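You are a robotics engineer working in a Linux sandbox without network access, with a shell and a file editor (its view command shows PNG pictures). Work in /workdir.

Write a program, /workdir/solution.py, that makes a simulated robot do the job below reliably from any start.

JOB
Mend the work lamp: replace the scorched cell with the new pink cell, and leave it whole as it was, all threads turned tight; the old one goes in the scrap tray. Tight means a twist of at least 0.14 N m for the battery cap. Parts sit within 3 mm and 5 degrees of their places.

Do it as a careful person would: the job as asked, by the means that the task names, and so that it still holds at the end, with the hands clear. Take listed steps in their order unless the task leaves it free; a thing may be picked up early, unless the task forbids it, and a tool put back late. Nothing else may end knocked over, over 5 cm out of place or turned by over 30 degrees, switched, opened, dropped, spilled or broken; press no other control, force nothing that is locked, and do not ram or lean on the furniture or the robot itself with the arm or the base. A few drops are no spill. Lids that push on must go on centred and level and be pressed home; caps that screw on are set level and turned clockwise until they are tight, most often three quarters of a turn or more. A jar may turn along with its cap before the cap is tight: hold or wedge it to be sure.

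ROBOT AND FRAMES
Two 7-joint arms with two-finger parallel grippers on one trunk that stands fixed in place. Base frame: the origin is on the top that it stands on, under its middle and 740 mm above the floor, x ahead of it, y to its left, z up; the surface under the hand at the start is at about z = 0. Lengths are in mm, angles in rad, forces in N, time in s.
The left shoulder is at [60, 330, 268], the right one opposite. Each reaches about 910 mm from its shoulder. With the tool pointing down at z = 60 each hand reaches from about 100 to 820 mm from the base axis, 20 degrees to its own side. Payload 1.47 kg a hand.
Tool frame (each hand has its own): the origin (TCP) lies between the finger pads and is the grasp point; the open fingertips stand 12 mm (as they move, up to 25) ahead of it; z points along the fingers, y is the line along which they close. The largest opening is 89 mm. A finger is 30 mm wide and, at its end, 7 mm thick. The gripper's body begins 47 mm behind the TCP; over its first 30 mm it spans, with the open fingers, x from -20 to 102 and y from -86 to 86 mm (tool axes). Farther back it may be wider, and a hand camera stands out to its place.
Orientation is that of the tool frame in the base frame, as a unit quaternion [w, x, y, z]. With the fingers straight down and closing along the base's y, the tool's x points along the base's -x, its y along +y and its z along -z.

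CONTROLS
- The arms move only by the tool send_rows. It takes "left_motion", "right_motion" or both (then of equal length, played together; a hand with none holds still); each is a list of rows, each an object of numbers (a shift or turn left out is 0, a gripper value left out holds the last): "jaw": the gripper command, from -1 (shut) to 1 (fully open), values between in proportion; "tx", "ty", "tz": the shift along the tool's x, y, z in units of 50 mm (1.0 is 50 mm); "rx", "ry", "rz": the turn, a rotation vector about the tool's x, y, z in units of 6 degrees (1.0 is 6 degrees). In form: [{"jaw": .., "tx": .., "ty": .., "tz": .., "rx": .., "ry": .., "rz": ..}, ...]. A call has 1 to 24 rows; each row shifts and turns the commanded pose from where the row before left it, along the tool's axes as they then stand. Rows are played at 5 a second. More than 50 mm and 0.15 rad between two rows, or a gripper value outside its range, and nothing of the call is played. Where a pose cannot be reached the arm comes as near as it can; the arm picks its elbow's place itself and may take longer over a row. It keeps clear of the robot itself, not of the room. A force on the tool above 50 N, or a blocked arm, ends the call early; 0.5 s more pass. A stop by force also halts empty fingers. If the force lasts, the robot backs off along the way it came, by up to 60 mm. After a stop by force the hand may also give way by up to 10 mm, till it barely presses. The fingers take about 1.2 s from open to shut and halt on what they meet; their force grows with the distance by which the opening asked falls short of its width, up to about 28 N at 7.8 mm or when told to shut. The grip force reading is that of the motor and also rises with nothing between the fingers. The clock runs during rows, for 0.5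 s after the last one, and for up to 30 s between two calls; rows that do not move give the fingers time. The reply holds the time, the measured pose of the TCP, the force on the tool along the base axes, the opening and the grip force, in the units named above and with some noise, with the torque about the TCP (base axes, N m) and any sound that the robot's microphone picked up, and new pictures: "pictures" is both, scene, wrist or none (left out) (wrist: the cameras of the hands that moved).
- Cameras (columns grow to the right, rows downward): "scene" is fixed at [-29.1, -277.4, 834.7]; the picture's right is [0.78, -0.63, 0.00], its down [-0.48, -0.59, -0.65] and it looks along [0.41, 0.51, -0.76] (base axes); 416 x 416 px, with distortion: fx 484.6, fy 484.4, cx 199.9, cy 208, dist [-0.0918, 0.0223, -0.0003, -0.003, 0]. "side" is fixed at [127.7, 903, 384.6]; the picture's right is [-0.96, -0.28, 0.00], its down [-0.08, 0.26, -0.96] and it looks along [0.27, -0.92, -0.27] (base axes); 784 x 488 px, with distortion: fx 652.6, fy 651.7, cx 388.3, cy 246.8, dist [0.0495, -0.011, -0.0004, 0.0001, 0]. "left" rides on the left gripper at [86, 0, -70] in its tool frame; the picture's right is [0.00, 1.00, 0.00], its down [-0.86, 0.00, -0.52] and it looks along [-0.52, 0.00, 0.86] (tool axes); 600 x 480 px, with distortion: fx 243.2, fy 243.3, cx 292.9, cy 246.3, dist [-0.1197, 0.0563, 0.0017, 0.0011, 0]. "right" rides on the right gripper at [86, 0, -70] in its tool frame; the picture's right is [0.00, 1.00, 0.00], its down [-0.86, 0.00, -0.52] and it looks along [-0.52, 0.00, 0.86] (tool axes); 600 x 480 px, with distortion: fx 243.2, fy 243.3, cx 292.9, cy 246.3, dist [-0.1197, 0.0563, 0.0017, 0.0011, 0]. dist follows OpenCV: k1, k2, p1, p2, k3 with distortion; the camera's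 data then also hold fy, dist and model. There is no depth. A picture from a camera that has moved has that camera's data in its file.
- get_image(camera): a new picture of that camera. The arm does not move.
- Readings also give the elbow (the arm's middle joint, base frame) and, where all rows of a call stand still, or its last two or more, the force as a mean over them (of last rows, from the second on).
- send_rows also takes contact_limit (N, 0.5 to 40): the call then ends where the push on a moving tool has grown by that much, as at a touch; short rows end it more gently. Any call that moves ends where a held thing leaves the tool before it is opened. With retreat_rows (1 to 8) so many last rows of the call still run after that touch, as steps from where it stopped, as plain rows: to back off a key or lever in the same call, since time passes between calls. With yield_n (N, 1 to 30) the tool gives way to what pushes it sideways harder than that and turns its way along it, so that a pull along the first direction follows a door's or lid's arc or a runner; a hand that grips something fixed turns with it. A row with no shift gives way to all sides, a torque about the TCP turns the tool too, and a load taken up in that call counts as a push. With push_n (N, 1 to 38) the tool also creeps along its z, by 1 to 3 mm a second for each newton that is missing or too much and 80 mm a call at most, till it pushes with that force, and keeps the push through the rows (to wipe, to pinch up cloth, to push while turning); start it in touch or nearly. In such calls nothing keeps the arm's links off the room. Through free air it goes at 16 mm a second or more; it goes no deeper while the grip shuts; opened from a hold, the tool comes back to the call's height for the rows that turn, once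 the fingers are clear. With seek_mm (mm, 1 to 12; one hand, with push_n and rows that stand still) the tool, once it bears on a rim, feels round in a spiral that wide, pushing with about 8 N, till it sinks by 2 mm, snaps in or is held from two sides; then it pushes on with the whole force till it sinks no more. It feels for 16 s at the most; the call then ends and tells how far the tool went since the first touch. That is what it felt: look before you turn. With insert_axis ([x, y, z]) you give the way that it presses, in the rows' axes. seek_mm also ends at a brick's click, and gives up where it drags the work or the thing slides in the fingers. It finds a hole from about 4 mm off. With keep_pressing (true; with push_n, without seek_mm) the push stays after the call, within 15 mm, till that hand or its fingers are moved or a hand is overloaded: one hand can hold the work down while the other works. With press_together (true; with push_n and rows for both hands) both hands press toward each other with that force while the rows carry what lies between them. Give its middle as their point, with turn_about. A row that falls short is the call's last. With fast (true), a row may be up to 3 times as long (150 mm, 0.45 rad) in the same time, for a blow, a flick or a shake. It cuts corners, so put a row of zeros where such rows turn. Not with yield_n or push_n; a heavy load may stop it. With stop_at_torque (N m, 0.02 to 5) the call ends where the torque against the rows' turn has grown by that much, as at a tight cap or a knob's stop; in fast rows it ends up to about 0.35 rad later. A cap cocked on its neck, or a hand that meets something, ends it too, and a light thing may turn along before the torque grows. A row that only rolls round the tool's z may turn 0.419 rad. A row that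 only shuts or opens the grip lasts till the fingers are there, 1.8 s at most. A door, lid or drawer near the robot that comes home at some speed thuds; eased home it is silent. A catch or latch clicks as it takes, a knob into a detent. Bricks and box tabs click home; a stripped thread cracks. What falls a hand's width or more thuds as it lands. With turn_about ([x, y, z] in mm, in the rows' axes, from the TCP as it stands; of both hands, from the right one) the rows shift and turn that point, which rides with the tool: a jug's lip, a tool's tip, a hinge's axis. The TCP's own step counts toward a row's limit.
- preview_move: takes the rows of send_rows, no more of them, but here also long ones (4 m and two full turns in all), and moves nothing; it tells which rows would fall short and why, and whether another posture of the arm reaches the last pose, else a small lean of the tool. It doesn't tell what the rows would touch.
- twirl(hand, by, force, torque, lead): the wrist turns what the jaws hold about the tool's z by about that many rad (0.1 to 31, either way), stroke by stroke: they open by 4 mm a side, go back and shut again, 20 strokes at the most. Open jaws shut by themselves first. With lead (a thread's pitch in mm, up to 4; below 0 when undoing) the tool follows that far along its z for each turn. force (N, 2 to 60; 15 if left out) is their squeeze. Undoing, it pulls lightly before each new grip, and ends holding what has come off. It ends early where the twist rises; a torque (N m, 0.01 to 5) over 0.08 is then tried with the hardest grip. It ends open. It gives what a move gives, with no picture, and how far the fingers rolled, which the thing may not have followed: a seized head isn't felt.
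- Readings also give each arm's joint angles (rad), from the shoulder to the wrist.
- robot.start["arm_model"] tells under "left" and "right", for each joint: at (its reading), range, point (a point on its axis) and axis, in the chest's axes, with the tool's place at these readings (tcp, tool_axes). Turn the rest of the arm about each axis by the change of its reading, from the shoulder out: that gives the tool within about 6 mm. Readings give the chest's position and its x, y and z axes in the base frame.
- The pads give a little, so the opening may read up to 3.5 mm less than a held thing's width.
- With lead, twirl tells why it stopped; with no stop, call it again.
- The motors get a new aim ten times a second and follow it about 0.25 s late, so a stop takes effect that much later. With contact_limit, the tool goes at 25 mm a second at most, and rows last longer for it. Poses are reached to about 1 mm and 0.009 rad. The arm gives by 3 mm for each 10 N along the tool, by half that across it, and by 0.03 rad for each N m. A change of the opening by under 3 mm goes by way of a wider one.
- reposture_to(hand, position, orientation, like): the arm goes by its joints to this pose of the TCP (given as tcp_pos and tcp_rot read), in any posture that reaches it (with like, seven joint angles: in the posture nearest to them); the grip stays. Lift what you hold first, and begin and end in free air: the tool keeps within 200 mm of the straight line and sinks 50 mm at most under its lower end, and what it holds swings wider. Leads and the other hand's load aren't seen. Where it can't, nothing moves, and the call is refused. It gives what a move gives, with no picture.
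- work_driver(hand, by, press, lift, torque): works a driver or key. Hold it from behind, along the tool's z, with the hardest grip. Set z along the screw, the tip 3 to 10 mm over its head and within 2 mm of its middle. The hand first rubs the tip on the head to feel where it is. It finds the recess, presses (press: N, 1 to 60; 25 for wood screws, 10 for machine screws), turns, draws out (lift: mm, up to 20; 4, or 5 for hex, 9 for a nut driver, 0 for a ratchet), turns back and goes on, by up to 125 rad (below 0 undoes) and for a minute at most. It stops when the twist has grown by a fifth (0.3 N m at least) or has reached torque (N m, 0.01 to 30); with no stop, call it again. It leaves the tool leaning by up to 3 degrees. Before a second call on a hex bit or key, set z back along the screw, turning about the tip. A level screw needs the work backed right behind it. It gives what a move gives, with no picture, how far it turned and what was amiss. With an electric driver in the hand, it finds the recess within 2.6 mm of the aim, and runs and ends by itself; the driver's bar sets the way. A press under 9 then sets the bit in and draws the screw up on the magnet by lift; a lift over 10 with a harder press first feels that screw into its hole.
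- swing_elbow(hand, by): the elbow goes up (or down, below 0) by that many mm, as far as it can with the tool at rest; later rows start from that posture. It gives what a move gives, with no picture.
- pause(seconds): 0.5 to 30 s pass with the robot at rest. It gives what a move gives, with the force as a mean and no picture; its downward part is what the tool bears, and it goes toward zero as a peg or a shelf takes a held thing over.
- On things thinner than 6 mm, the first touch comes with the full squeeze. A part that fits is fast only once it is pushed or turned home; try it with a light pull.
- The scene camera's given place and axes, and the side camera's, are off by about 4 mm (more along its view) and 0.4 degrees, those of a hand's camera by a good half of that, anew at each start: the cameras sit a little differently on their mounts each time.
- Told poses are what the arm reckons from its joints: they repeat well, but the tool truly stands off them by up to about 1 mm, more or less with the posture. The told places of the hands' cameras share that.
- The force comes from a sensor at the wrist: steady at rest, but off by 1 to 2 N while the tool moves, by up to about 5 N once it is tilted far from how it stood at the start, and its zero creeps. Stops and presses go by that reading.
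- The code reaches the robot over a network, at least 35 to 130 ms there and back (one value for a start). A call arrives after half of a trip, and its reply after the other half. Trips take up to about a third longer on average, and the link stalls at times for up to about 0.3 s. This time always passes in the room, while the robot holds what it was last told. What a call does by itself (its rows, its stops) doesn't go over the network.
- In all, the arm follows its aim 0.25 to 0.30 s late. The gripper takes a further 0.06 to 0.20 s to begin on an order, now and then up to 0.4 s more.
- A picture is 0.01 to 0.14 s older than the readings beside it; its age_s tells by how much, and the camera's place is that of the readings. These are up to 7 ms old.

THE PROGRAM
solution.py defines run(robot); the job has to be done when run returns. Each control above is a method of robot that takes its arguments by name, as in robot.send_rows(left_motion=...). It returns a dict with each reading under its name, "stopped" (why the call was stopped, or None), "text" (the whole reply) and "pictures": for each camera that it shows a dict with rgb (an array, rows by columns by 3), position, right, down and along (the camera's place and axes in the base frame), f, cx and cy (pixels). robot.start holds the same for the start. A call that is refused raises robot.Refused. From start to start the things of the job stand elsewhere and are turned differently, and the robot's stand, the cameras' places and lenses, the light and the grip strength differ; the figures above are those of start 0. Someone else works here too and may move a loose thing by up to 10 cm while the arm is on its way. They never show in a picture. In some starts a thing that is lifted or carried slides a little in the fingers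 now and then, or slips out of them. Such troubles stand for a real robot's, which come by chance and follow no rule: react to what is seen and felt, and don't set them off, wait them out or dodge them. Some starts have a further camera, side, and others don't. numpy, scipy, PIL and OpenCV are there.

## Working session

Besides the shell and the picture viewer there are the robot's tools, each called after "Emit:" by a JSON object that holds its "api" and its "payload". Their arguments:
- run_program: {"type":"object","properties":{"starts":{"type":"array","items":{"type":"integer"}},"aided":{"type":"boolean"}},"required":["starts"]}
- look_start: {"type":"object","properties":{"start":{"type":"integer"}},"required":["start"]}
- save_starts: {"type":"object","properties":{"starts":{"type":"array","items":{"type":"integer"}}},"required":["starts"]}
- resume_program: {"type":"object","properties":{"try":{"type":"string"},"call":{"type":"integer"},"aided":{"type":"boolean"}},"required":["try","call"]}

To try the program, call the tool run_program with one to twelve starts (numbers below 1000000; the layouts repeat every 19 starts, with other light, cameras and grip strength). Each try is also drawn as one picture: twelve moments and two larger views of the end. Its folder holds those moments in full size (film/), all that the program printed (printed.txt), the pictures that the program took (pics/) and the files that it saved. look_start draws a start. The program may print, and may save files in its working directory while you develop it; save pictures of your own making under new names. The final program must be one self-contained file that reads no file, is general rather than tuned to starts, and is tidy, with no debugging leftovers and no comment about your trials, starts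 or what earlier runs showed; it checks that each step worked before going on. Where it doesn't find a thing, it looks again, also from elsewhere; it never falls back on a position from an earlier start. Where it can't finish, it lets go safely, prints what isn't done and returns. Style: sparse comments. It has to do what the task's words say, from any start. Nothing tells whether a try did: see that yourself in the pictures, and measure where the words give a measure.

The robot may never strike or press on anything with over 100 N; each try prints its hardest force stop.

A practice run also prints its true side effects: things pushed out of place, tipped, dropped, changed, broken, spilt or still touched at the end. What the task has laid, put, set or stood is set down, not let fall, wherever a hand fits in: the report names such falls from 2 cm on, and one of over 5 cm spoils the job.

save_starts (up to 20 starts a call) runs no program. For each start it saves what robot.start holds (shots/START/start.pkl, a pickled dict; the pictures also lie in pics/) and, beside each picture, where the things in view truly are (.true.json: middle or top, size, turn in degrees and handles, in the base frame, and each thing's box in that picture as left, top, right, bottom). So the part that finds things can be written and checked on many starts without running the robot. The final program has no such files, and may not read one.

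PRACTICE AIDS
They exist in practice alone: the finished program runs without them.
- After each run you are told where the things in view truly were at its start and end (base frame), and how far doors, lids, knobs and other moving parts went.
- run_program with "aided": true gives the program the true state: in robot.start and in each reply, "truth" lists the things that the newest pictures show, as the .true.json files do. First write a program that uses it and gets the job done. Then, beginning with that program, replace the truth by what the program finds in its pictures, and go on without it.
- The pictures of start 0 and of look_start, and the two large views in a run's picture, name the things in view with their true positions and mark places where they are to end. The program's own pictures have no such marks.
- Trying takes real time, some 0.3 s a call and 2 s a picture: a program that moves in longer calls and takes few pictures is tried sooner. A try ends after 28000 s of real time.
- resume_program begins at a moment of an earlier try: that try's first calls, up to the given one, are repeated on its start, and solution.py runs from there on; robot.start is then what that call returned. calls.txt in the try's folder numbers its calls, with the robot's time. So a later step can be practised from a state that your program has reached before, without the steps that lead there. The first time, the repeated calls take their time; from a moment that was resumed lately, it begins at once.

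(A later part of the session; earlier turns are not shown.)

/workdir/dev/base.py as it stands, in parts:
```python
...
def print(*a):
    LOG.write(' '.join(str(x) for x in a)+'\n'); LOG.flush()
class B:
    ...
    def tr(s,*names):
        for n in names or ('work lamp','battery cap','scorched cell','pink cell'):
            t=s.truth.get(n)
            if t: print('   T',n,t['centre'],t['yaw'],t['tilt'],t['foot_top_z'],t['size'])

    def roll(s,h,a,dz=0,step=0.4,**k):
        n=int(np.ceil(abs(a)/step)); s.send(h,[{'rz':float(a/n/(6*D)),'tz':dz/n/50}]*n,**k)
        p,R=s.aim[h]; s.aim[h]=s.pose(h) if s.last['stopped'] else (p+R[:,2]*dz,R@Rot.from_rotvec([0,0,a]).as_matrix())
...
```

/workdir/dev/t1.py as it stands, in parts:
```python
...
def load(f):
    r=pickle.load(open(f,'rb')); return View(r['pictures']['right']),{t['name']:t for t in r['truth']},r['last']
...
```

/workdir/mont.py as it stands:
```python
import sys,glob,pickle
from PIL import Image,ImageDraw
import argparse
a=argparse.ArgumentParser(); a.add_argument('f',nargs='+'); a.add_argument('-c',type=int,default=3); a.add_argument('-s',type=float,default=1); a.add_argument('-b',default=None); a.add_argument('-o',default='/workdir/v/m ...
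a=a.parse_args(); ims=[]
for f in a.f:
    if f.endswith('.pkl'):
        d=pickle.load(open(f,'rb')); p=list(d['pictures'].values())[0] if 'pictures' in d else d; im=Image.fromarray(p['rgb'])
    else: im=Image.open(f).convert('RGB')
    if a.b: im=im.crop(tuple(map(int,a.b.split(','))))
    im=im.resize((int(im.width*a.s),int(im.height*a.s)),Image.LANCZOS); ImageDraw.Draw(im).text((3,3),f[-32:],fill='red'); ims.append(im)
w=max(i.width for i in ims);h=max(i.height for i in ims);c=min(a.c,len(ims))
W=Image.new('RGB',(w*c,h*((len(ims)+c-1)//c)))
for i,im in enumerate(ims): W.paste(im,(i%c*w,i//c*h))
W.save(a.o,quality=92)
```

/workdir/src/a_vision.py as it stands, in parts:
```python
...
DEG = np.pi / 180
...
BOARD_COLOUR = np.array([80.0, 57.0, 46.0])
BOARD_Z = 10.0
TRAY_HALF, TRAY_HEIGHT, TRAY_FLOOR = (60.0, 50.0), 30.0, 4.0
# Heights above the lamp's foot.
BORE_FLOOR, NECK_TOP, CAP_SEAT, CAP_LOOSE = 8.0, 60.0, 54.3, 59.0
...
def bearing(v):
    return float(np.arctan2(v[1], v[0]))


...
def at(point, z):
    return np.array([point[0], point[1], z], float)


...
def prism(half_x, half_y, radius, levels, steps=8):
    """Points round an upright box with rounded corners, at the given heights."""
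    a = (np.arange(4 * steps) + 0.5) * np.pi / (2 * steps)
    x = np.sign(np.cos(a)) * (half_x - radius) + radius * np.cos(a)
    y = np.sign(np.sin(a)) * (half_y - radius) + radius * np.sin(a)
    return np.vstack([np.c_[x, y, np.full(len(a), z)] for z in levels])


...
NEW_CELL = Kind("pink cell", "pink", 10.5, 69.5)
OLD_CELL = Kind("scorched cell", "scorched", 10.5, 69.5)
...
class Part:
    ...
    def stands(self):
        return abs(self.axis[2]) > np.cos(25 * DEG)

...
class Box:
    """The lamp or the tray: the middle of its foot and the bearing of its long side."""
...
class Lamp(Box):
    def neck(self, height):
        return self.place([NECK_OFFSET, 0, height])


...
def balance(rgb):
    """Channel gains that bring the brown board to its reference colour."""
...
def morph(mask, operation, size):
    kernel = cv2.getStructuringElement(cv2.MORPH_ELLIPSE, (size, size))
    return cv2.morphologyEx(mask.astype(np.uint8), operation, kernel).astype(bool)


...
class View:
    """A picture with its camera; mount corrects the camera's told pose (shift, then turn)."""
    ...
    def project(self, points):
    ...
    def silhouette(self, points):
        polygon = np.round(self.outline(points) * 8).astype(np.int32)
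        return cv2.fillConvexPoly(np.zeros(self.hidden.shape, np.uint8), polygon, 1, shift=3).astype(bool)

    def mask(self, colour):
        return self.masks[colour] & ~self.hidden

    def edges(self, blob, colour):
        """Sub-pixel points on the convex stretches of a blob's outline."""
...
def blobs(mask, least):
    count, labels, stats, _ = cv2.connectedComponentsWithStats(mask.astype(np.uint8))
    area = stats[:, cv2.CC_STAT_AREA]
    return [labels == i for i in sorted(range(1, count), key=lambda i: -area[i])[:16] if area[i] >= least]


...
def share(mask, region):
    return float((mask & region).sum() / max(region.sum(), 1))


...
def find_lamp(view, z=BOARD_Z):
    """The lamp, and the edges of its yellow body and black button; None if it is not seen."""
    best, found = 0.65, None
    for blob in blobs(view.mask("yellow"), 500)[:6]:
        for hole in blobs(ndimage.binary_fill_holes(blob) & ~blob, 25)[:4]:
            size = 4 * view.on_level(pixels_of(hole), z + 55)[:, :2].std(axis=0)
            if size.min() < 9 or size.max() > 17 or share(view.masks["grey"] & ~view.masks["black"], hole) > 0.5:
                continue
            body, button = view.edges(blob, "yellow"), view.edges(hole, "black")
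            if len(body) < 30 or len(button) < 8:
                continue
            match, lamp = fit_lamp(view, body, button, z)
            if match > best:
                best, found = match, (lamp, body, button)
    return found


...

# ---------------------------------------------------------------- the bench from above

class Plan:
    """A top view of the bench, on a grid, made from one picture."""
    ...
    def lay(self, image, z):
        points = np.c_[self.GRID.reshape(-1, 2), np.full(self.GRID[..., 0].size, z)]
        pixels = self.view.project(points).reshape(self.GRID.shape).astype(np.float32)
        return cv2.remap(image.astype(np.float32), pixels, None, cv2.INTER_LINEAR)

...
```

View /workdir/v/m.jpg

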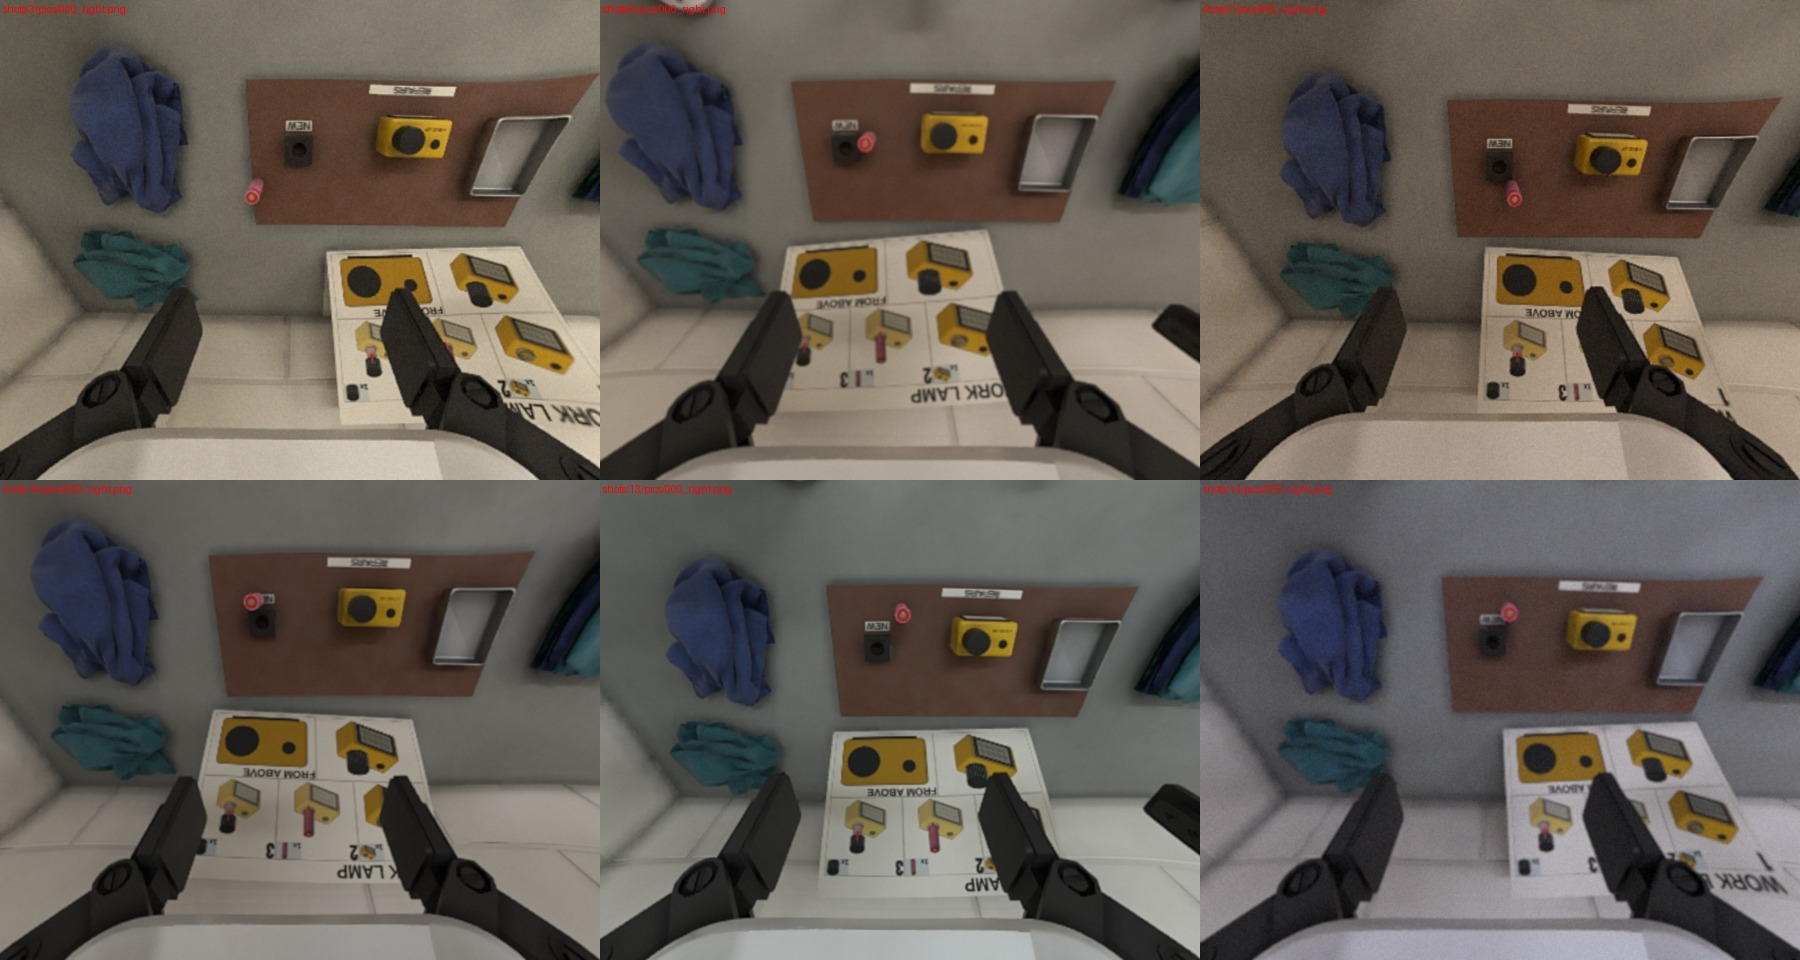

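```bash
cd /workdir && sed -i 's/ndimage.binary_fill_holes(blob) \& ~blob, 25)/ndimage.binary_fill_holes(blob) \& ~blob, 10)/; s/if size.min() < 9 or size.max() > 17/if size.min() < 5.5 or size.max() > 17/' src/a_vision.py && cat > dev/t6.py <<'E'
import sys,glob,pickle,json,time; sys.path.insert(0,'src')
from a_vision import *
np.set_printoptions(precision=1,suppress=True,linewidth=200)
rows=[]
for f in ['runs/006_start1/p01_right_survey.pkl','runs/006_start7/p01_right_survey.pkl','shots/6/start.pkl']:
    d=pickle.load(open(f,'rb'))
    p=d['pictures']['right']; v=View(p,balance(p['rgb'])); v.hidden[285:]=True
    pl=Plan(v)
    rgb=np.dstack([pl.lay(v.rgb[...,i],40) for i in range(3)])
    grey=pl.lay(v.mask("grey") & ~v.masks["white"], 40)
    g=np.dstack([grey*255,pl.board*100,pl.ground*2])
    rows.append(np.hstack([rgb,g])[:300])
cv2.imwrite('v/m.png',np.clip(np.vstack(rows),0,255).astype(np.uint8)[...,::-1])
E
python dev/t6.py
```

```text
(no output)
```

View /workdir/v/m.png

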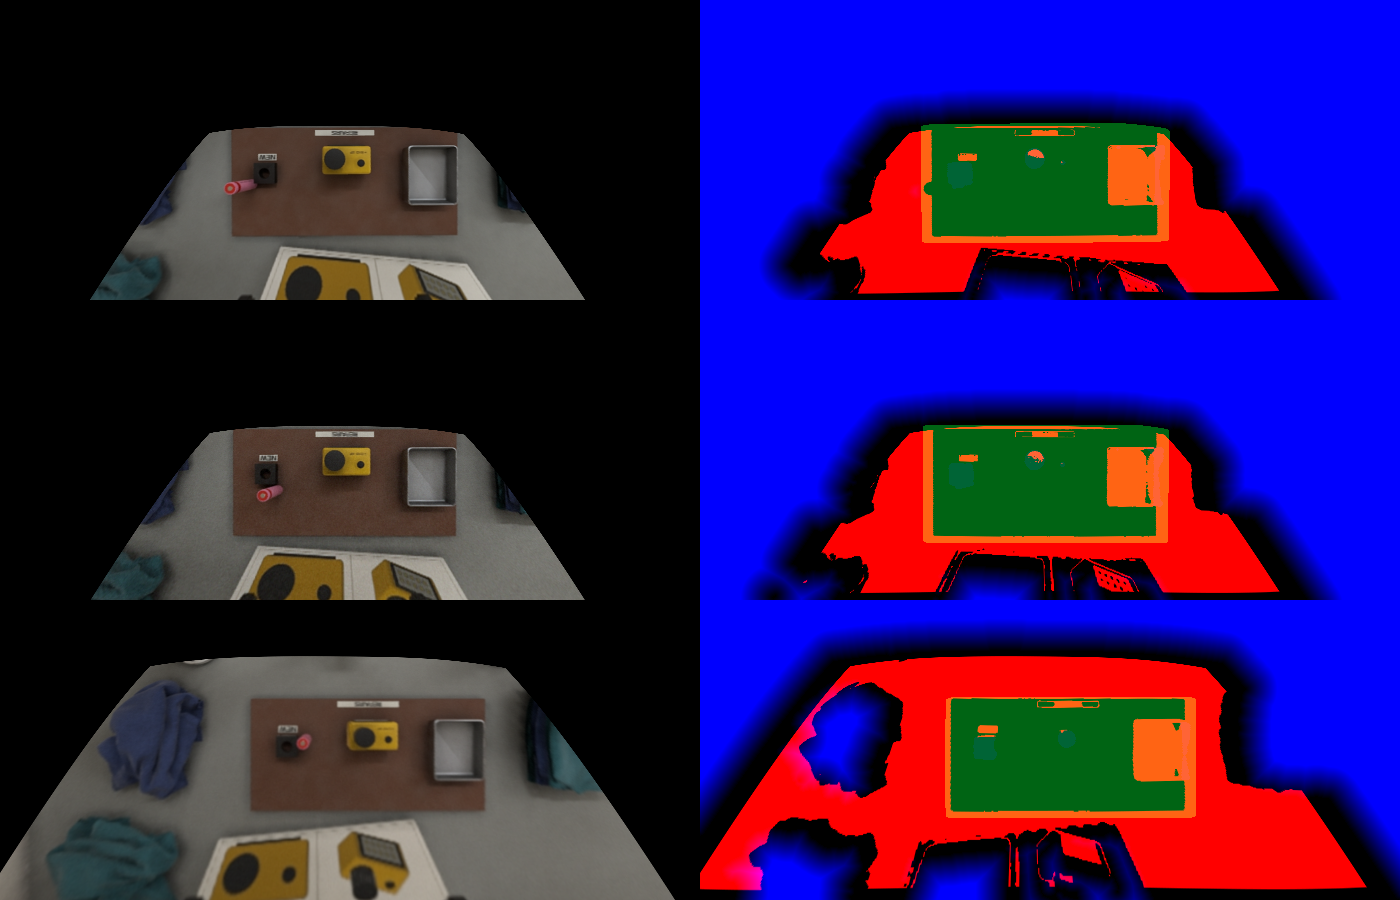

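```bash
cd /workdir && ls runs/006_start1 runs/006_start1/pics | head -80 | tr '\n' ' '; head -c 700 runs/006_start1/calls.txt; df -h /workdir | tail -1; du -sh runs; python - <<'E'
import pickle,numpy as np
from PIL import Image
d=pickle.load(open('shots/3/start.pkl','rb'))
print(d.keys()); print(d['arm_model']['right']); print({k:v for k,v in d['pictures']['right'].items() if k!='rgb'})
for s in range(19):
    d=pickle.load(open(f'shots/{s}/start.pkl','rb')); print(s,d['chest position'],d['chest axes'][0],list(d['pictures']),d['left_tcp_pos'],d['right_tcp_pos'])
E
sed -n 14,50p runs/006_start1/log.txt | cut -c1-220
```

```text
runs/006_start1: calls.txt film film.png log.txt p01_right_survey.pkl p02_right_cal.pkl p03_right_cal.pkl p04_right_cal.pkl p05_right_cal.pkl p06_right_cal.pkl p07_right_cal.pkl p08_right_cal.pkl p09_right_cal.pkl p10_right_capheld.pkl p11_right_capheld.pkl p12_right_capheld.pkl p13_right_old.pkl p14_right_oldheld.pkl p15_right_oldheld.pkl p16_right_oldheld.pkl p17_right_tray.pkl p18_right_neck.pkl p19_right_pink.pkl p20_right_pink.pkl p21_right_pinkheld.pkl p22_right_pinkheld.pkl p23_right_pinkheld.pkl p24_right_pinkheld.pkl p25_right_pinkheld.pkl p26_right_pinkin.pkl p27_right_cap.pkl p28_right_capheld.pkl p29_right_capheld.pkl p30_right_capheld.pkl p31_right_end.pkl pics printed.txt solution.py  runs/006_start1/pics: 000_left.json 000_left.png 000_right.json 000_right.png 000_scene.json 000_scene.png 000_side.json 000_side.png 005_right.json 005_right.png 007_right.json 007_right.png 009_right.json 009_right.png 012_right.json 012_right.png 014_right.json 014_right.png 016_right.json 016_right.png 019_right.json 019_right.png 021_right.json 021_right.png 024_right.json 024_right.png 067_right.json 067_right.png 070_right.json 070_right.png 073_right.json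 073_right.png 079_right.json 079_right.png 084_right.json 084_right.png 086_right.json 086_right.png 090_right.json 1 1.1 s pause
2 4.2 s send_rows
3 5.6 s send_rows
4 5.6 s get_image
5 7.1 s send_rows
6 7.2 s get_image
7 10.2 s send_rows
8 10.3 s get_image
9 13.3 s send_rows
10 13.4 s get_image
11 16.4 s send_rows
12 16.5 s get_image
13 17.6 s send_rows
14 17.7 s get_image
15 20.7 s send_rows
16 20.8 s get_image
17 23.8 s send_rows
18 23.9 s get_image
19 26.9 s send_rows
20 27.0 s get_image
21 30.1 s send_rows
22 31.7 s send_rows
23 32.5 s send_rows
24 33.8 s send_rows
25 35.0 s send_rows
26 36.2 s send_rows
27 38.3 s send_rows
28 41.4 s send_rows
29 43.1 s send_rows
30 46.3 s send_rows
31 47.1 s send_rows
32 48.5 s send_rows
33 49.8 s send_rows
34 53.3 s send_rows
35 54.9 s send_rows
36 58.2 s send_rows/dev/vda        252G  2.0G   80G   3% /
564M	runs
dict_keys(['stopped', 'text', 'time_s', 'left_tcp_pos', 'left_tcp_rot', 'left_contact_force', 'left_torque', 'left_gripper_width', 'left_grasp_force', 'left_joint angles', 'left_elbow', 'right_tcp_pos', 'right_tcp_rot', 'right_contact_force', 'right_torque', 'right_gripper_width', 'right_grasp_force', 'right_joint angles', 'right_elbow', 'chest position', 'chest axes', 'pictures', 'arm_model'])
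{'at': [1.02346, -0.42097, -0.35954, 2.04867, -0.14469, 1.49034, -2.437], 'range': [[-3.05433, 3.05433], [-2.02458, 2.05949], [-3.05433, 3.05433], [-0.05236, 3.15905], [-3.05433, 3.05433], [-1.65806, 3.10669], [-3.05433, 3.05433]], 'point': [[60.0, -330.0, 0.0], [60.0, -330.0, 0.0], [-2.3, -432.2, 267.5], [36.8, -403.6, 287.5], [308.8, -187.0, 336.6], [308.8, -187.0, 336.6], [366.8, -137.7, 239.6]], 'axis': [[0.0, 0.0, 1.0], [-0.8539, 0.5204, 0.0], [-0.2127, -0.349, 0.9127], [-0.6322, 0.7614, 0.1438], [0.7594, 0.6457, -0.08], [-0.6477, 0.7619, 0.0], [0.0003, 0.0003, -1.0]], 'slides': [False, False, False, False, False, False, False], 'tcp': [366.8, -137.7, 89.8], 'tool_axes': [[-1.0, 0.0, -0.0003], [0.0, 1.0, 0.0003], [0.0003, 0.0003, -1.0]]}
{'position': array([ 281.5, -137.3,  428.9]), 'right': array([8.e-04, 1.e+00, 3.e-04]), 'down': array([ 8.563e-01, -8.000e-04,  5.166e-01]), 'along': array([ 5.166e-01, -2.000e-04, -8.563e-01]), 'f': 243.2, 'cx': 292.9, 'cy': 246.3, 'fy': 243.3, 'dist': array([-0.1197,  0.0563,  0.0017,  0.0011,  0.    ]), 'model': 'radial', 'age_s': 0.04}
0 [0.0, 0.0, 268.2] [1.0, 0.0004, 0.0] ['scene', 'right', 'left', 'side'] [355.8, 296.4, 376.5] [383.3, -81.0, 374.1]
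1 [0.1, -0.2, 268.1] [1.0, 0.0, 0.0] ['scene', 'right', 'left', 'side'] [372.8, 122.0, 303.3] [356.7, -161.6, 320.3]
2 [0.1, -0.0, 267.9] [1.0, 0.0004, 0.0] ['scene', 'right', 'left', 'side'] [357.3, 160.8, 370.8] [437.6, -222.8, 285.4]
3 [-0.1, 0.0, 267.9] [1.0, 0.0004, 0.0] ['scene', 'right', 'left', 'side'] [348.3, 179.1, 357.4] [367.0, -137.8, 357.8]
4 [0.2, 0.1, 267.9] [1.0, 0.0004, 0.0] ['scene', 'right', 'left', 'side'] [343.9, 186.4, 364.1] [369.8, -128.9, 327.9]
5 [0.0, 0.0, 268.0] [1.0, 0.0, 0.0] ['scene', 'right', 'left', 'side'] [419.0, 196.1, 308.7] [351.3, -173.4, 328.4]
6 [0.0, 0.0, 268.1] [1.0, 0.0004, 0.0] ['scene', 'right', 'left', 'side'] [393.7, 243.3, 306.4] [316.4, -49.1, 375.2]
7 [-0.3, -0.1, 268.0] [1.0, 0.0, 0.0] ['scene', 'right', 'left', 'side'] [420.9, 192.8, 316.9] [342.4, -189.7, 351.4]
8 [0.0, 0.1, 268.1] [1.0, 0.0004, 0.0] ['scene', 'right', 'left', 'side'] [362.0, 148.5, 323.4] [373.4, -119.5, 372.2]
9 [-0.0, 0.0, 267.8] [1.0, 0.0, 0.0] ['scene', 'right', 'left', 'side'] [349.0, 303.9, 331.1] [385.2, -70.7, 317.8]
10 [0.0, -0.2, 267.9] [1.0, 0.0004, 0.0] ['scene', 'right', 'left', 'side'] [386.1, 255.0, 340.9] [383.5, -77.6, 378.1]
11 [-0.1, 0.1, 267.9] [1.0, 0.0004, 0.0] ['scene', 'right', 'left', 'side'] [336.5, 199.7, 373.2] [378.9, -101.2, 304.0]
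12 [-0.2, -0.1, 267.9] [1.0, 0.0, 0.0] ['scene', 'right', 'left', 'side'] [432.4, 311.8, 288.0] [381.3, -89.6, 348.6]
13 [-0.1, -0.1, 268.1] [1.0, 0.0, 0.0] ['scene', 'right', 'left', 'side'] [388.1, 53.4, 326.5] [334.6, -203.8, 372.4]
14 [-0.0, -0.1, 268.1] [1.0, 0.0, 0.0] ['scene', 'right', 'left', 'side'] [360.3, 155.0, 348.4] [348.5, -178.6, 370.7]
15 [0.1, 0.0, 267.9] [1.0, 0.0004, 0.0] ['scene', 'right', 'left', 'side'] [384.4, 257.8, 309.7] [389.4, -36.6, 286.8]
16 [-0.1, 0.0, 268.0] [1.0, 0.0004, 0.0] ['scene', 'right', 'left', 'side'] [343.5, 187.5, 375.7] [450.3, -106.3, 278.7]
17 [0.0, 0.0, 268.0] [1.0, 0.0, 0.0] ['scene', 'right', 'left', 'side'] [378.3, 266.1, 301.5] [383.7, -78.8, 287.1]
18 [0.0, -0.1, 268.1] [1.0, 0.0004, 0.0] ['scene', 'right', 'left', 'side'] [384.3, 257.2, 318.0] [378.0, -106.7, 349.3]
   T work lamp [320.0, -8.0, 40.0] -90.0 0 [10.0, 70.0] [90.0, 55.0, 60.0]
   T battery cap [322.0, -30.0, 79.0] -90.0 0 [64.0, 93.0] [35.0, 35.0, 29.0]
   T pink cell [371.0, -210.0, 45.0] -125.0 0 [10.0, 80.0] [21.0, 21.0, 70.0]
send 30.1 r [321.5 -29.9 130.2] az -85.4 F [-0.1, 0.0, -0.1] T [0.0, -0.01, -0.01] w 88.8 g 0.0 stop None []
jaw 50 31.7 r [321.5 -30.  130.1] az -85.1 F [0.0, -0.2, 0.1] T [0.03, 0.0, -0.01] w 50.2 g 0.2 stop None []
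go [322. -30.  97.] 32.5 r [321.7 -29.9  97.4] az -85.1 F [-0.2, 0.1, -0.2] T [-0.01, -0.02, 0.0] w 50.2 g 0.0 stop None []
jaw 0 33.8 r [321.7 -30.   97.5] az -85.1 F [0.4, -0.2, 0.2] T [0.02, -0.01, 0.0] w 34.6 g 28.0 stop None []
send 35.0 r [321.8 -30.   97.4] az -85.1 F [-2.8, -3.7, 9.6] T [-0.08, 0.1, 0.0] w 34.6 g 27.5 stop None []
send 36.2 r [321.9 -29.9  97.5] az -80.4 F [-2.3, -2.6, 7.1] T [-0.04, 0.05, -0.24] w 34.6 g 27.8 stop None []
send 38.3 r [322.1 -29.8  97.6] az -45.1 F [-1.0, -2.5, 8.0] T [-0.01, 0.06, -0.04] w 34.6 g 28.0 stop None []
send 41.4 r [321.9 -29.7  98.6] az -165.2 F [-1.7, -1.6, 5.1] T [-0.05, 0.06, -0.03] w 34.6 g 28.1 stop None []
jaw 50 43.1 r [321.8 -29.7  98.6] az -165.2 F [0.1, -0.1, -0.1] T [0.03, 0.03, -0.01] w 50.2 g 0.0 stop None []
send 46.3 r [321.1 -30.1 103.2] az -85.4 F [0.2, -0.2, -0.2] T [0.04, 0.04, 0.0] w 50.2 g 0.2 stop None []
go [322. -30.  98.] 47.1 r [321.6 -29.7  98. ] az -84.9 F [0.1, -0.3, 0.0] T [0.05, 0.02, -0.01] w 50.2 g 0.1 stop None []
jaw 0 48.5 r [321.9 -29.6  98. ] az -84.9 F [0.5, -0.4, 0.2] T [0.02, 0.07, -0.01] w 34.6 g 27.5 stop None []
send 49.8 r [322.  -29.6  98. ] az -84.9 F [-0.2, -1.5, 6.0] T [-0.04, 0.16, -0.01] w 34.6 g 28.1 stop None []
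send 53.3 r [321.9 -29.6  98.9] az -164.9 F [-0.5, -1.2, 6.2] T [-0.07, 0.09, -0.04] w 34.6 g 28.1 stop None []
jaw 50 54.9 r [321.9 -29.6  98.9] az -164.9 F [0.0, -0.1, -0.2] T [0.01, -0.01, -0.01] w 50.2 g 0.0 stop None []
send 58.2 r [320.8 -30.  102.7] az -85.1 F [0.4, -0.1, -0.2] T [0.02, 0.07, -0.01] w 50.2 g 0.0 stop None []
go [322. -30.  99.] 59.0 r [321.3 -29.7  99.1] az -84.8 F [0.1, -0.2, -0.1] T [0.02, 0.01, 0.0] w 50.2 g 0.1 stop None []
jaw 0 60.5 r [321.6 -29.6  99.4] az -84.8 F [1.4, -0.2, 0.6] T [0.06, 0.02, 0.0] w 33.7 g 27.4 stop None []
send 61.7 r [321.9 -29.6  98.8] az -84.8 F [-0.4, -2.5, 7.1] T [0.01, 0.19, -0.01] w 33.7 g 28.1 stop None []
send 65.2 r [321.5 -29.5 100.3] az -165.1 F [-1.3, -1.4, 5.3] T [-0.02, 0.06, -0.03] w 33.7 g 27.9 stop None []
jaw 50 66.8 r [321.5 -29.5 100.2] az -165.1 F [0.1, -0.2, -0.1] T [0.02, 0.03, -0.01] w 50.2 g 0.0 stop None []
send 70.1 r [321.9 -30.3 104.5] az -85.1 F [0.2, -0.2, 0.0] T [0.02, 0.04, 0.0] w 50.2 g 0.1 stop None []
go [322. -30. 100.] 70.9 r [321.2 -29.1 100.5] az -84.8 F [0.1, -0.2, -0.1] T [0.03, 0.02, 0.0] w 50.2 g 0.0 stop None []
jaw 0 72.3 r [321.4 -29.6 100.6] az -84.8 F [-0.8, -0.1, 0.4] T [0.02, 0.04, 0.0] w 34.6 g 28.0 stop None []
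send 73.7 r [321.5 -29.6 100.6] az -84.8 F [-3.0, -2.6, 7.2] T [-0.04, 0.09, 0.0] w 34.6 g 28.2 stop None []
send 77.3 r [321.7 -29.1 101.5] az -164.8 F [-2.3, -0.2, 4.5] T [-0.06, 0.09, 0.0] w 34.6 g 28.0 stop None []
jaw 50 79.0 r [321.7 -29.3 101.4] az -164.9 F [-0.1, -0.1, -0.1] T [0.02, 0.01, 0.0] w 49.5 g 0.1 stop None []
send 81.0 r [321.7 -29.9 105.2] az 45.0 F [0.0, -0.3, -0.3] T [0.04, 0.02, 0.01] w 49.5 g 0.1 stop None []
go [322. -30. 101.] 81.8 r [321.7 -30.1 101.1] az 45.3 F [0.1, -0.3, -0.1] T [0.03, 0.02, 0.0] w 49.5 g 0.0 stop None []
jaw 0 83.3 r [321.3 -30.2 101.3] az 45.3 F [-1.8, -0.8, 0.6] T [0.01, 0.07, 0.01] w 34.6 g 27.8 stop None []
send 84.5 r [321.2 -30.1 101.2] az 45.3 F [-2.9, -2.6, 4.8] T [0.01, 0.08, 0.0] w 34.6 g 28.2 stop None []
send 86.7 r [322.4 -28.8 101.4] az -165.1 F [-1.2, 0.0, 4.7] T [-0.02, 0.03, -0.02] w 34.6 g 27.8 stop None []
go [322. -30. 105.] 87.5 r [322.1 -29.4 101.8] az -165.1 F [1.0, 0.6, -0.2] T [0.06, -0.05, 0.0] w 34.6 g 28.0 stop None []
   T work lamp [320.0, -8.0, 40.0] -88.0 0 [10.0, 70.0] [90.0, 55.0, 60.0]
```

```bash
cd /workdir && python mont.py runs/006_start7/p{08,12,13,15,16,17,18,20,23,26,27,29}*.pkl -c 4 -b 160,150,430,420 -s 1.6
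```

```text
(no output)
```

View /workdir/v/m.jpg

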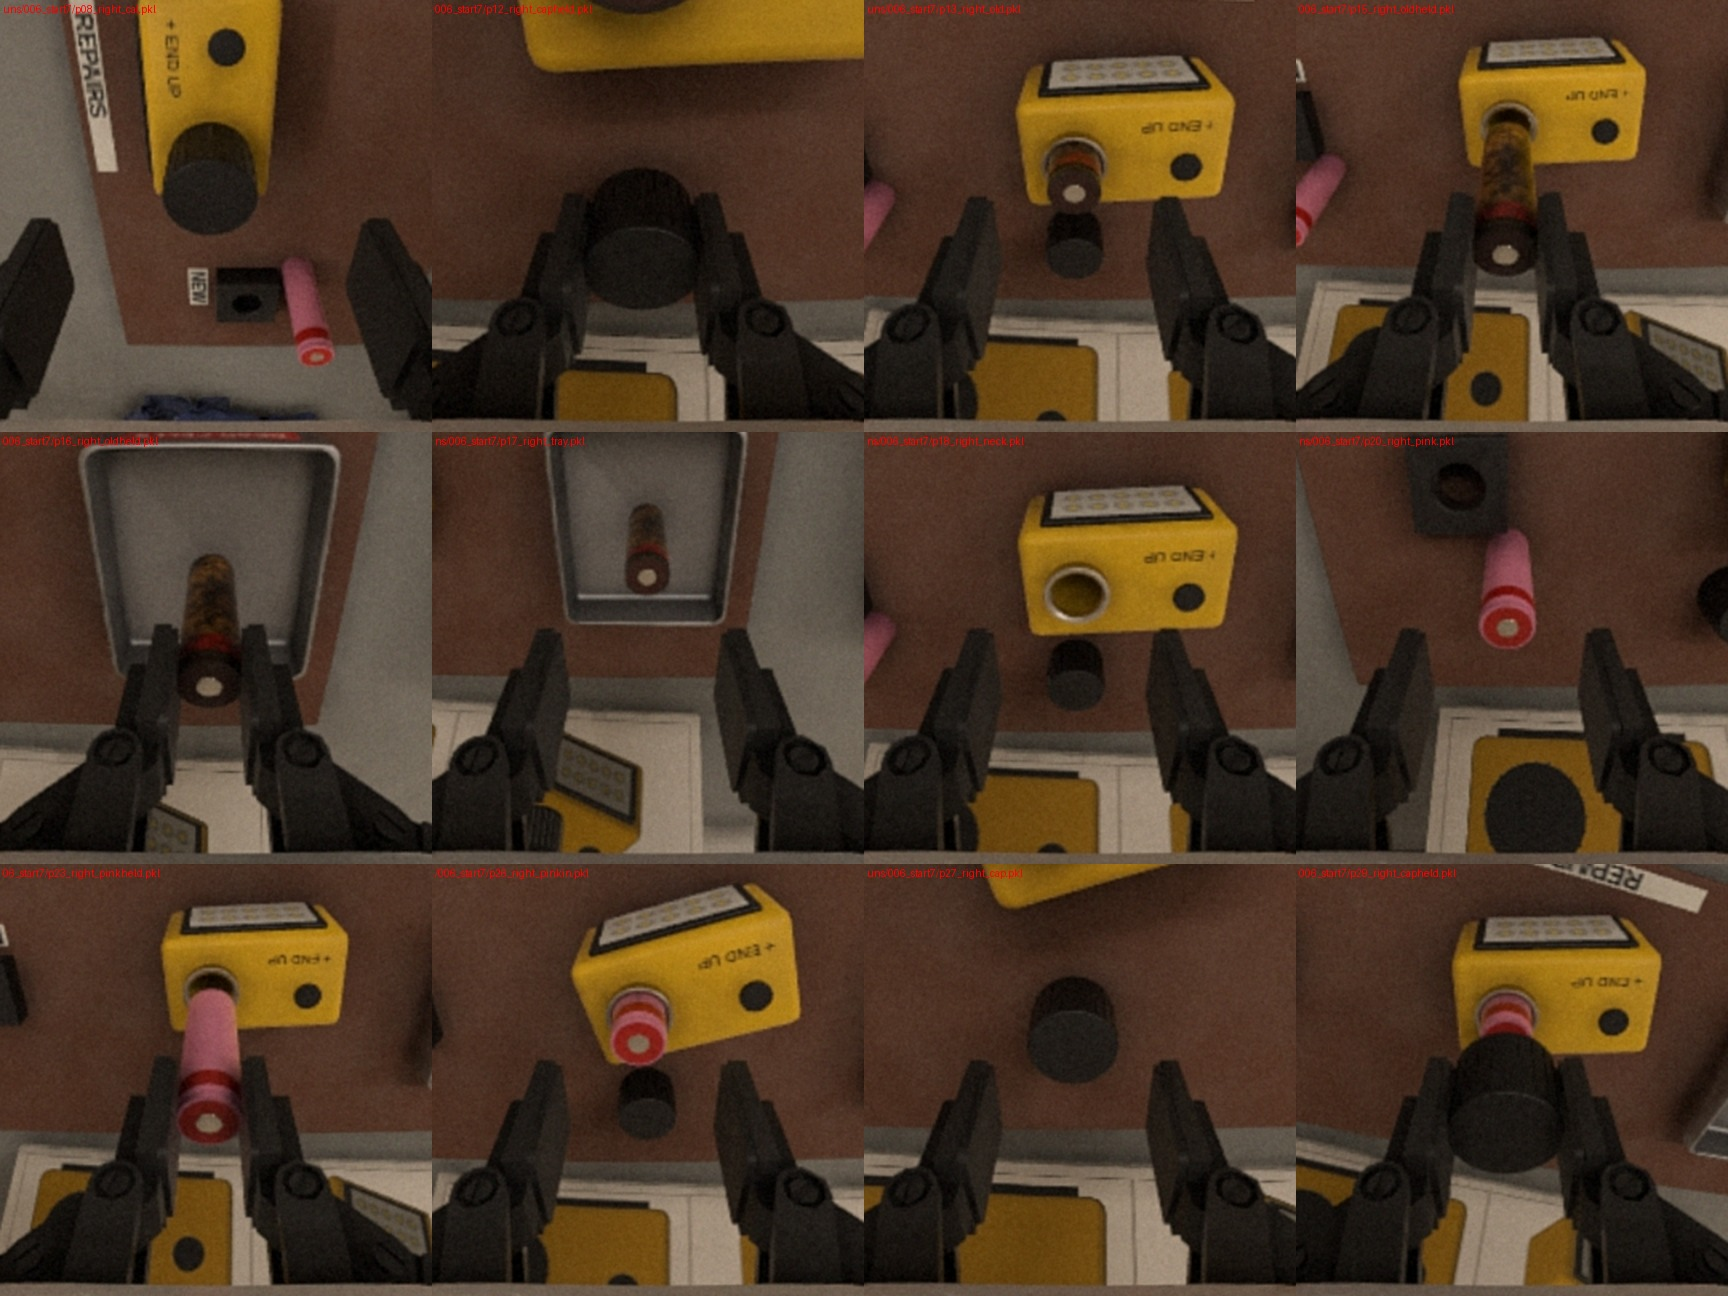

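```bash
cd /workdir && python - <<'E'
s=open('src/a_vision.py').read()
i=s.index('# ---------------------------------------------------------------- the bench from above')
s=s[:i]+'''def cell_in_bore(view, lamp):
    """Which kind of cell stands in the lamp's open neck; None if the bore's yellow wall shows."""
    mouth = view.silhouette(prism(7, 7, 7, (0,)) + lamp.neck(NECK_TOP))
    if share(view.masks["pink"], mouth) > 0.8:
        return NEW_CELL
    r, g, b = np.median(view.rgb[mouth], axis=0)
    return None if g > 0.66 * r and b < 0.5 * g else OLD_CELL


# ---------------------------------------------------------------- the bench from above

class Plan:
    """A top view of the bench on a grid: where the board is bare, and how high the rest stands."""
    CELL = 2.0
    ORIGIN = np.array([0.0, -700.0])
    GRID = np.stack(np.mgrid[0:400, 0:700], axis=-1) * CELL + ORIGIN

    def __init__(self):
        self.bare, self.table, self.dark, self.board = np.zeros((4,) + self.GRID.shape[:2], bool)
        self.ground = np.zeros(self.bare.shape, np.float32)

    def add(self, view):
        seen = self.lay(view, ~view.hidden, BOARD_Z) > 0.9
        flat = view.masks["grey"] & ~view.masks["white"] | morph(view.masks["pink"], cv2.MORPH_DILATE, 7)
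        self.bare[seen] = self.lay(view, view.masks["board"], BOARD_Z)[seen] > 0.5
        self.table[seen] = self.lay(view, flat, 0)[seen] > 0.5
        self.dark[seen] = self.lay(view, view.masks["black"], BOARD_Z + HOLDER_HEIGHT / 2)[seen] > 0.5
        patches = blobs(morph(self.bare, cv2.MORPH_OPEN, 5), 2000)
        if patches:
            self.board = self.footprint(self.GRID[np.any(patches, axis=0)])
        # Other things are taken for heaps that rise from their edges.
        clutter = morph(~self.table & ~self.board, cv2.MORPH_OPEN, 7)
        self.ground[:] = np.minimum(2 * self.CELL * ndimage.distance_transform_edt(clutter), 160)
        self.ground[self.board] = BOARD_Z
        self.ground[self.board & morph(self.dark, cv2.MORPH_OPEN, 5)] += HOLDER_HEIGHT

    @classmethod
    def lay(cls, view, image, z):
        points = np.c_[cls.GRID.reshape(-1, 2), np.full(cls.GRID[..., 0].size, z)]
        pixels = view.project(points).reshape(cls.GRID.shape).astype(np.float32)
        return cv2.remap(image.astype(np.float32), pixels, None, cv2.INTER_LINEAR)

    @classmethod
    def index(cls, points):
        cells = np.round((np.atleast_2d(points)[:, :2] - cls.ORIGIN) / cls.CELL).astype(np.int32)
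        return tuple(np.clip(cells, 0, np.array(cls.GRID.shape[:2]) - 1).T)

    @classmethod
    def footprint(cls, points):
        hull = cv2.convexHull(np.array(cls.index(points)[::-1], np.int32).T.copy())
        return cv2.fillConvexPoly(np.zeros(cls.GRID.shape[:2], np.uint8), hull, 1).astype(bool)


def find_tray(view):
    """The place where all four sides of the tray's bright rim show, round a grey floor."""
    light = np.log(cv2.GaussianBlur(view.rgb[..., 2], (0, 0), 0.7) + 15)
    images = (light, view.masks["grey"] & ~view.masks["white"], ~view.hidden)
    layers = np.dstack([Plan.lay(view, image, BOARD_Z + TRAY_HEIGHT) for image in images])
    layers[..., 2] = morph(layers[..., 2] > 0.9, cv2.MORPH_ERODE, 9)
    long, short = (int(half / Plan.CELL) for half in TRAY_HALF)
    best, tray = 0.6, None
    for degrees in range(0, 180, 3):
        warp = cv2.getRotationMatrix2D((350, 200), degrees, 1) + [[0, 0, 0], [0, 0, 150]]
        light, grey, seen = cv2.split(cv2.warpAffine(layers, warp, (700, 700)))
        sides = []
        for axis, half, run in ((0, long, (2 * short - 8, 1)), (1, short, (1, 2 * long - 8))):
            before, after = np.roll(light, 3, axis), np.roll(light, -3, axis)
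            rim = np.clip((light - (before + after) / 2) / 0.2, 0, 1) * seen
            rim = cv2.blur(cv2.dilate(rim, np.ones((3, 3))), run)
            sides += [np.roll(rim, half, axis), np.roll(rim, -half, axis)]
        floor = np.minimum(cv2.blur(grey, (2 * short - 10, 2 * long - 10)) / 0.75, 1)
        score = cv2.blur(floor ** 2 * (np.mean(sides, axis=0) + np.min(sides, axis=0)) / 2, (2, 2))
        row, column = np.unravel_index(np.argmax(score), score.shape)
        if score[row, column] > best:
            back = cv2.invertAffineTransform(warp)[::-1]
            middle = back @ [column - 0.5, row - 0.5, 1] * Plan.CELL + Plan.ORIGIN
            best, tray = score[row, column], Box(at(middle, BOARD_Z), bearing(back[:, 1]))
    find_tray.best = best
    return tray
'''
s=s.replace("BOARD_Z = 10.0\n","BOARD_Z, HOLDER_HEIGHT = 10.0, 17.0\n")
open('src/a_vision.py','w').write(s)
E
cat > dev/t7.py <<'E'
import sys,glob,pickle,json,time; sys.path.insert(0,'src')
from a_vision import *
np.set_printoptions(precision=1,suppress=True,linewidth=200)
cal=pickle.load(open('dev/cal.pkl','rb'))
for r in sorted(glob.glob('runs/006_*')):
    out=[]
    g=None
    for tag in ('p01','p13','p15','p16','p17','p18','p26'):
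        d=pickle.load(open(glob.glob(f'{r}/{tag}*')[0],'rb')); p=d['pictures']['right']; T={t['name']:t for t in d['truth']}
        if g is None: g=balance(p['rgb']); tc=T['scrap tray']['centre']
        v=View(p,g,cal[r][3:9] if r in cal else np.zeros(6))
        name=glob.glob(f'{r}/{tag}*')[0].split('_')[-1]
        if tag in('p13','p18','p26'):
            v.hidden[290:]=True; L=find_lamp(v); k=L and cell_in_bore(v,L[0]); out.append((name[:-4],k and k.name[:4]))
        else:
            v.hidden[285:]=True;t=time.time(); tr=find_tray(v); out.append((tr and (tr.foot-tc)[:2],tr and round(tr.yaw/DEG),round(float(find_tray.best),2)))
    print(r[-7:],out,round(time.time()-t,1))
E
python dev/t7.py | sed 's/array//g'
```

```text
_start1 [(([-1.,  0.]), 0, 1.0), ('old', None), (None, None, 0.6), (None, None, 0.6), (([-1.,  0.]), 0, 1.0), ('neck', None), ('pinkin', 'pink')] 1.9
start10 [(([-1.,  2.]), 0, 1.0), ('old', None), (None, None, 0.6), (None, None, 0.6), (([-1.,  0.]), 0, 1.0), ('neck', None), ('capheld', None)] 1.7
start13 [(([-1.,  0.]), 0, 1.0), ('old', None), (None, None, 0.6), (None, None, 0.6), (([-1.,  0.]), 0, 1.0), ('neck', None), ('capheld', None)] 1.7
start14 [(([-1.,  0.]), 0, 1.0), ('old', None), (None, None, 0.6), (None, None, 0.6), (([-1.,  0.]), 0, 1.0), ('neck', None), ('pinkin', 'pink')] 1.9
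_start2 [(([-1.,  0.]), 0, 1.0), ('old', None), (None, None, 0.6), (None, None, 0.6), (([-1.,  2.]), 0, 1.0), ('neck', None), ('pinkin', 'pink')] 2.0
_start3 [(([-1.,  0.]), 0, 1.0), ('old', None), (None, None, 0.6), (None, None, 0.6), (([1., 2.]), 0, 1.0), ('neck', None), ('pinkin', 'pink')] 1.8
_start4 [(([-1.,  0.]), 0, 1.0), ('old', 'scor'), (None, None, 0.6), (None, None, 0.6), (([-1.,  0.]), 0, 1.0), ('neck', None), ('capheld', None)] 1.7
_start5 [(([-1.,  0.]), 0, 1.0), ('old', None), (None, None, 0.6), (None, None, 0.6), (([-1.,  2.]), 0, 1.0), ('neck', None), ('pinkin', 'pink')] 1.9
_start6 [(([-1.,  0.]), 0, 1.0), ('old', None), (None, None, 0.6), (None, None, 0.6), (([-1.,  0.]), 0, 1.0), ('neck', None), ('capheld', None)] 1.9
_start7 [(([-1.,  0.]), 0, 1.0), ('old', None), (None, None, 0.6), (None, None, 0.6), (([-1.,  0.]), 0, 1.0), ('neck', None), ('pinkin', 'pink')] 1.9
_start8 [(([1., 0.]), 0, 1.0), ('old', 'scor'), (None, None, 0.6), (None, None, 0.6), (([-1.,  0.]), 0, 0.9), ('neck', None), ('capheld', None)] 2.0
_start9 [(([-1.,  2.]), 0, 1.0), ('old', None), (None, None, 0.6), (None, None, 0.6), (([-1.,  0.]), 0, 1.0), ('neck', None), ('capheld', None)] 1.9
```

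```bash
cd /workdir && cat > dev/t8.py <<'E'
import sys,glob,pickle,json,time; sys.path.insert(0,'src')
from a_vision import *
np.set_printoptions(precision=1,suppress=True,linewidth=200)
cal=pickle.load(open('dev/cal.pkl','rb'))
for r in sorted(glob.glob('runs/006_*')):
    out=[]
    g=None
    for tag in ('survey','old','neck','pinkin'):
        d=pickle.load(open(glob.glob(f'{r}/*_{tag}.pkl')[0],'rb')); p=d['pictures']['right']; T={t['name']:t for t in d['truth']}
        if g is None: g=balance(p['rgb']); continue
        v=View(p,g,cal[r][3:9])
        v.hidden[290:]=True; L=find_lamp(v)
        if L is None: out.append('nolamp'); continue
        lamp=L[0]
        top=v.silhouette(prism(10,10,10,(0,)) + lamp.neck(77.5))&~v.silhouette(prism(6,6,6,(0,)) + lamp.neck(77.5))
        mouth = v.silhouette(prism(8, 8, 8, (0,)) + lamp.neck(NECK_TOP))
        out.append((np.median(v.rgb[mouth],0).round(),np.median(v.rgb[top],0).round(),round(share(v.masks['pink'],top),2)))
    print(r[-7:],out)
E
python dev/t8.py | sed 's/array//g; s/, dtype=float32//g; s/[(),]//g'
```

```text
_start1 [[48. 33. 17.] [45. 32. 26.] 0.0 [69. 52.  4.] [87. 66. 25.] 0.0 [141.  59.  56.] [138.  44.  45.] 0.96]
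start10 [[45. 30. 13.] [43. 30. 25.] 0.0 [64. 47.  3.] [81. 62. 21.] 0.0 [136.  62.  62.] [137.  47.  48.] 0.94]
start13 [[51. 34. 18.] [46. 33. 27.] 0.0 [67. 50.  4.] [83. 64. 24.] 0.0 [143.  65.  63.] [142.  48.  47.] 0.97]
start14 [[47. 31. 16.] [42. 31. 25.] 0.0 [70. 52.  5.] [88. 67. 26.] 0.0 [122.  53.  51.] [120.  44.  44.] 0.94]
_start2 [[47. 31. 13.] [43. 30. 25.] 0.0 [67. 50.  4.] [82. 62. 24.] 0.0 [133.  59.  58.] [130.  48.  49.] 0.95]
_start3 [[46. 32. 15.] [45. 31. 25.] 0.0 [65. 48.  4.] [81. 62. 23.] 0.0 [125.  53.  50.] [123.  42.  42.] 0.96]
_start4 [[50. 35. 19.] [46. 32. 25.] 0.0 [71. 53.  4.] [83. 63. 28.] 0.0 [133.  58.  56.] [132.  45.  45.] 0.97]
_start5 [[41. 28. 13.] [36. 26. 20.] 0.0 [57. 42.  2.] [73. 54. 20.] 0.0 [124.  49.  44.] [122.  36.  35.] 0.95]
_start6 [[50. 34. 15.] [47. 34. 28.] 0.0 [72. 54.  3.] [91. 70. 27.] 0.0 [144.  65.  65.] [144.  54.  54.] 0.98]
_start7 [[46. 31. 15.] [42. 30. 24.] 0.0 [60. 44.  3.] [75. 57. 19.] 0.0 [128.  50.  43.] [127.  41.  40.] 0.95]
_start8 [[47. 31. 18.] [44. 31. 25.] 0.0 [68. 50.  3.] [83. 62. 24.] 0.0 [128.  50.  43.] [128.  39.  35.] 0.96]
_start9 [[55. 38. 18.] [49. 36. 29.] 0.0 [68. 51.  3.] [88. 67. 28.] 0.0 [137.  65.  63.] [135.  51.  52.] 0.92]
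```

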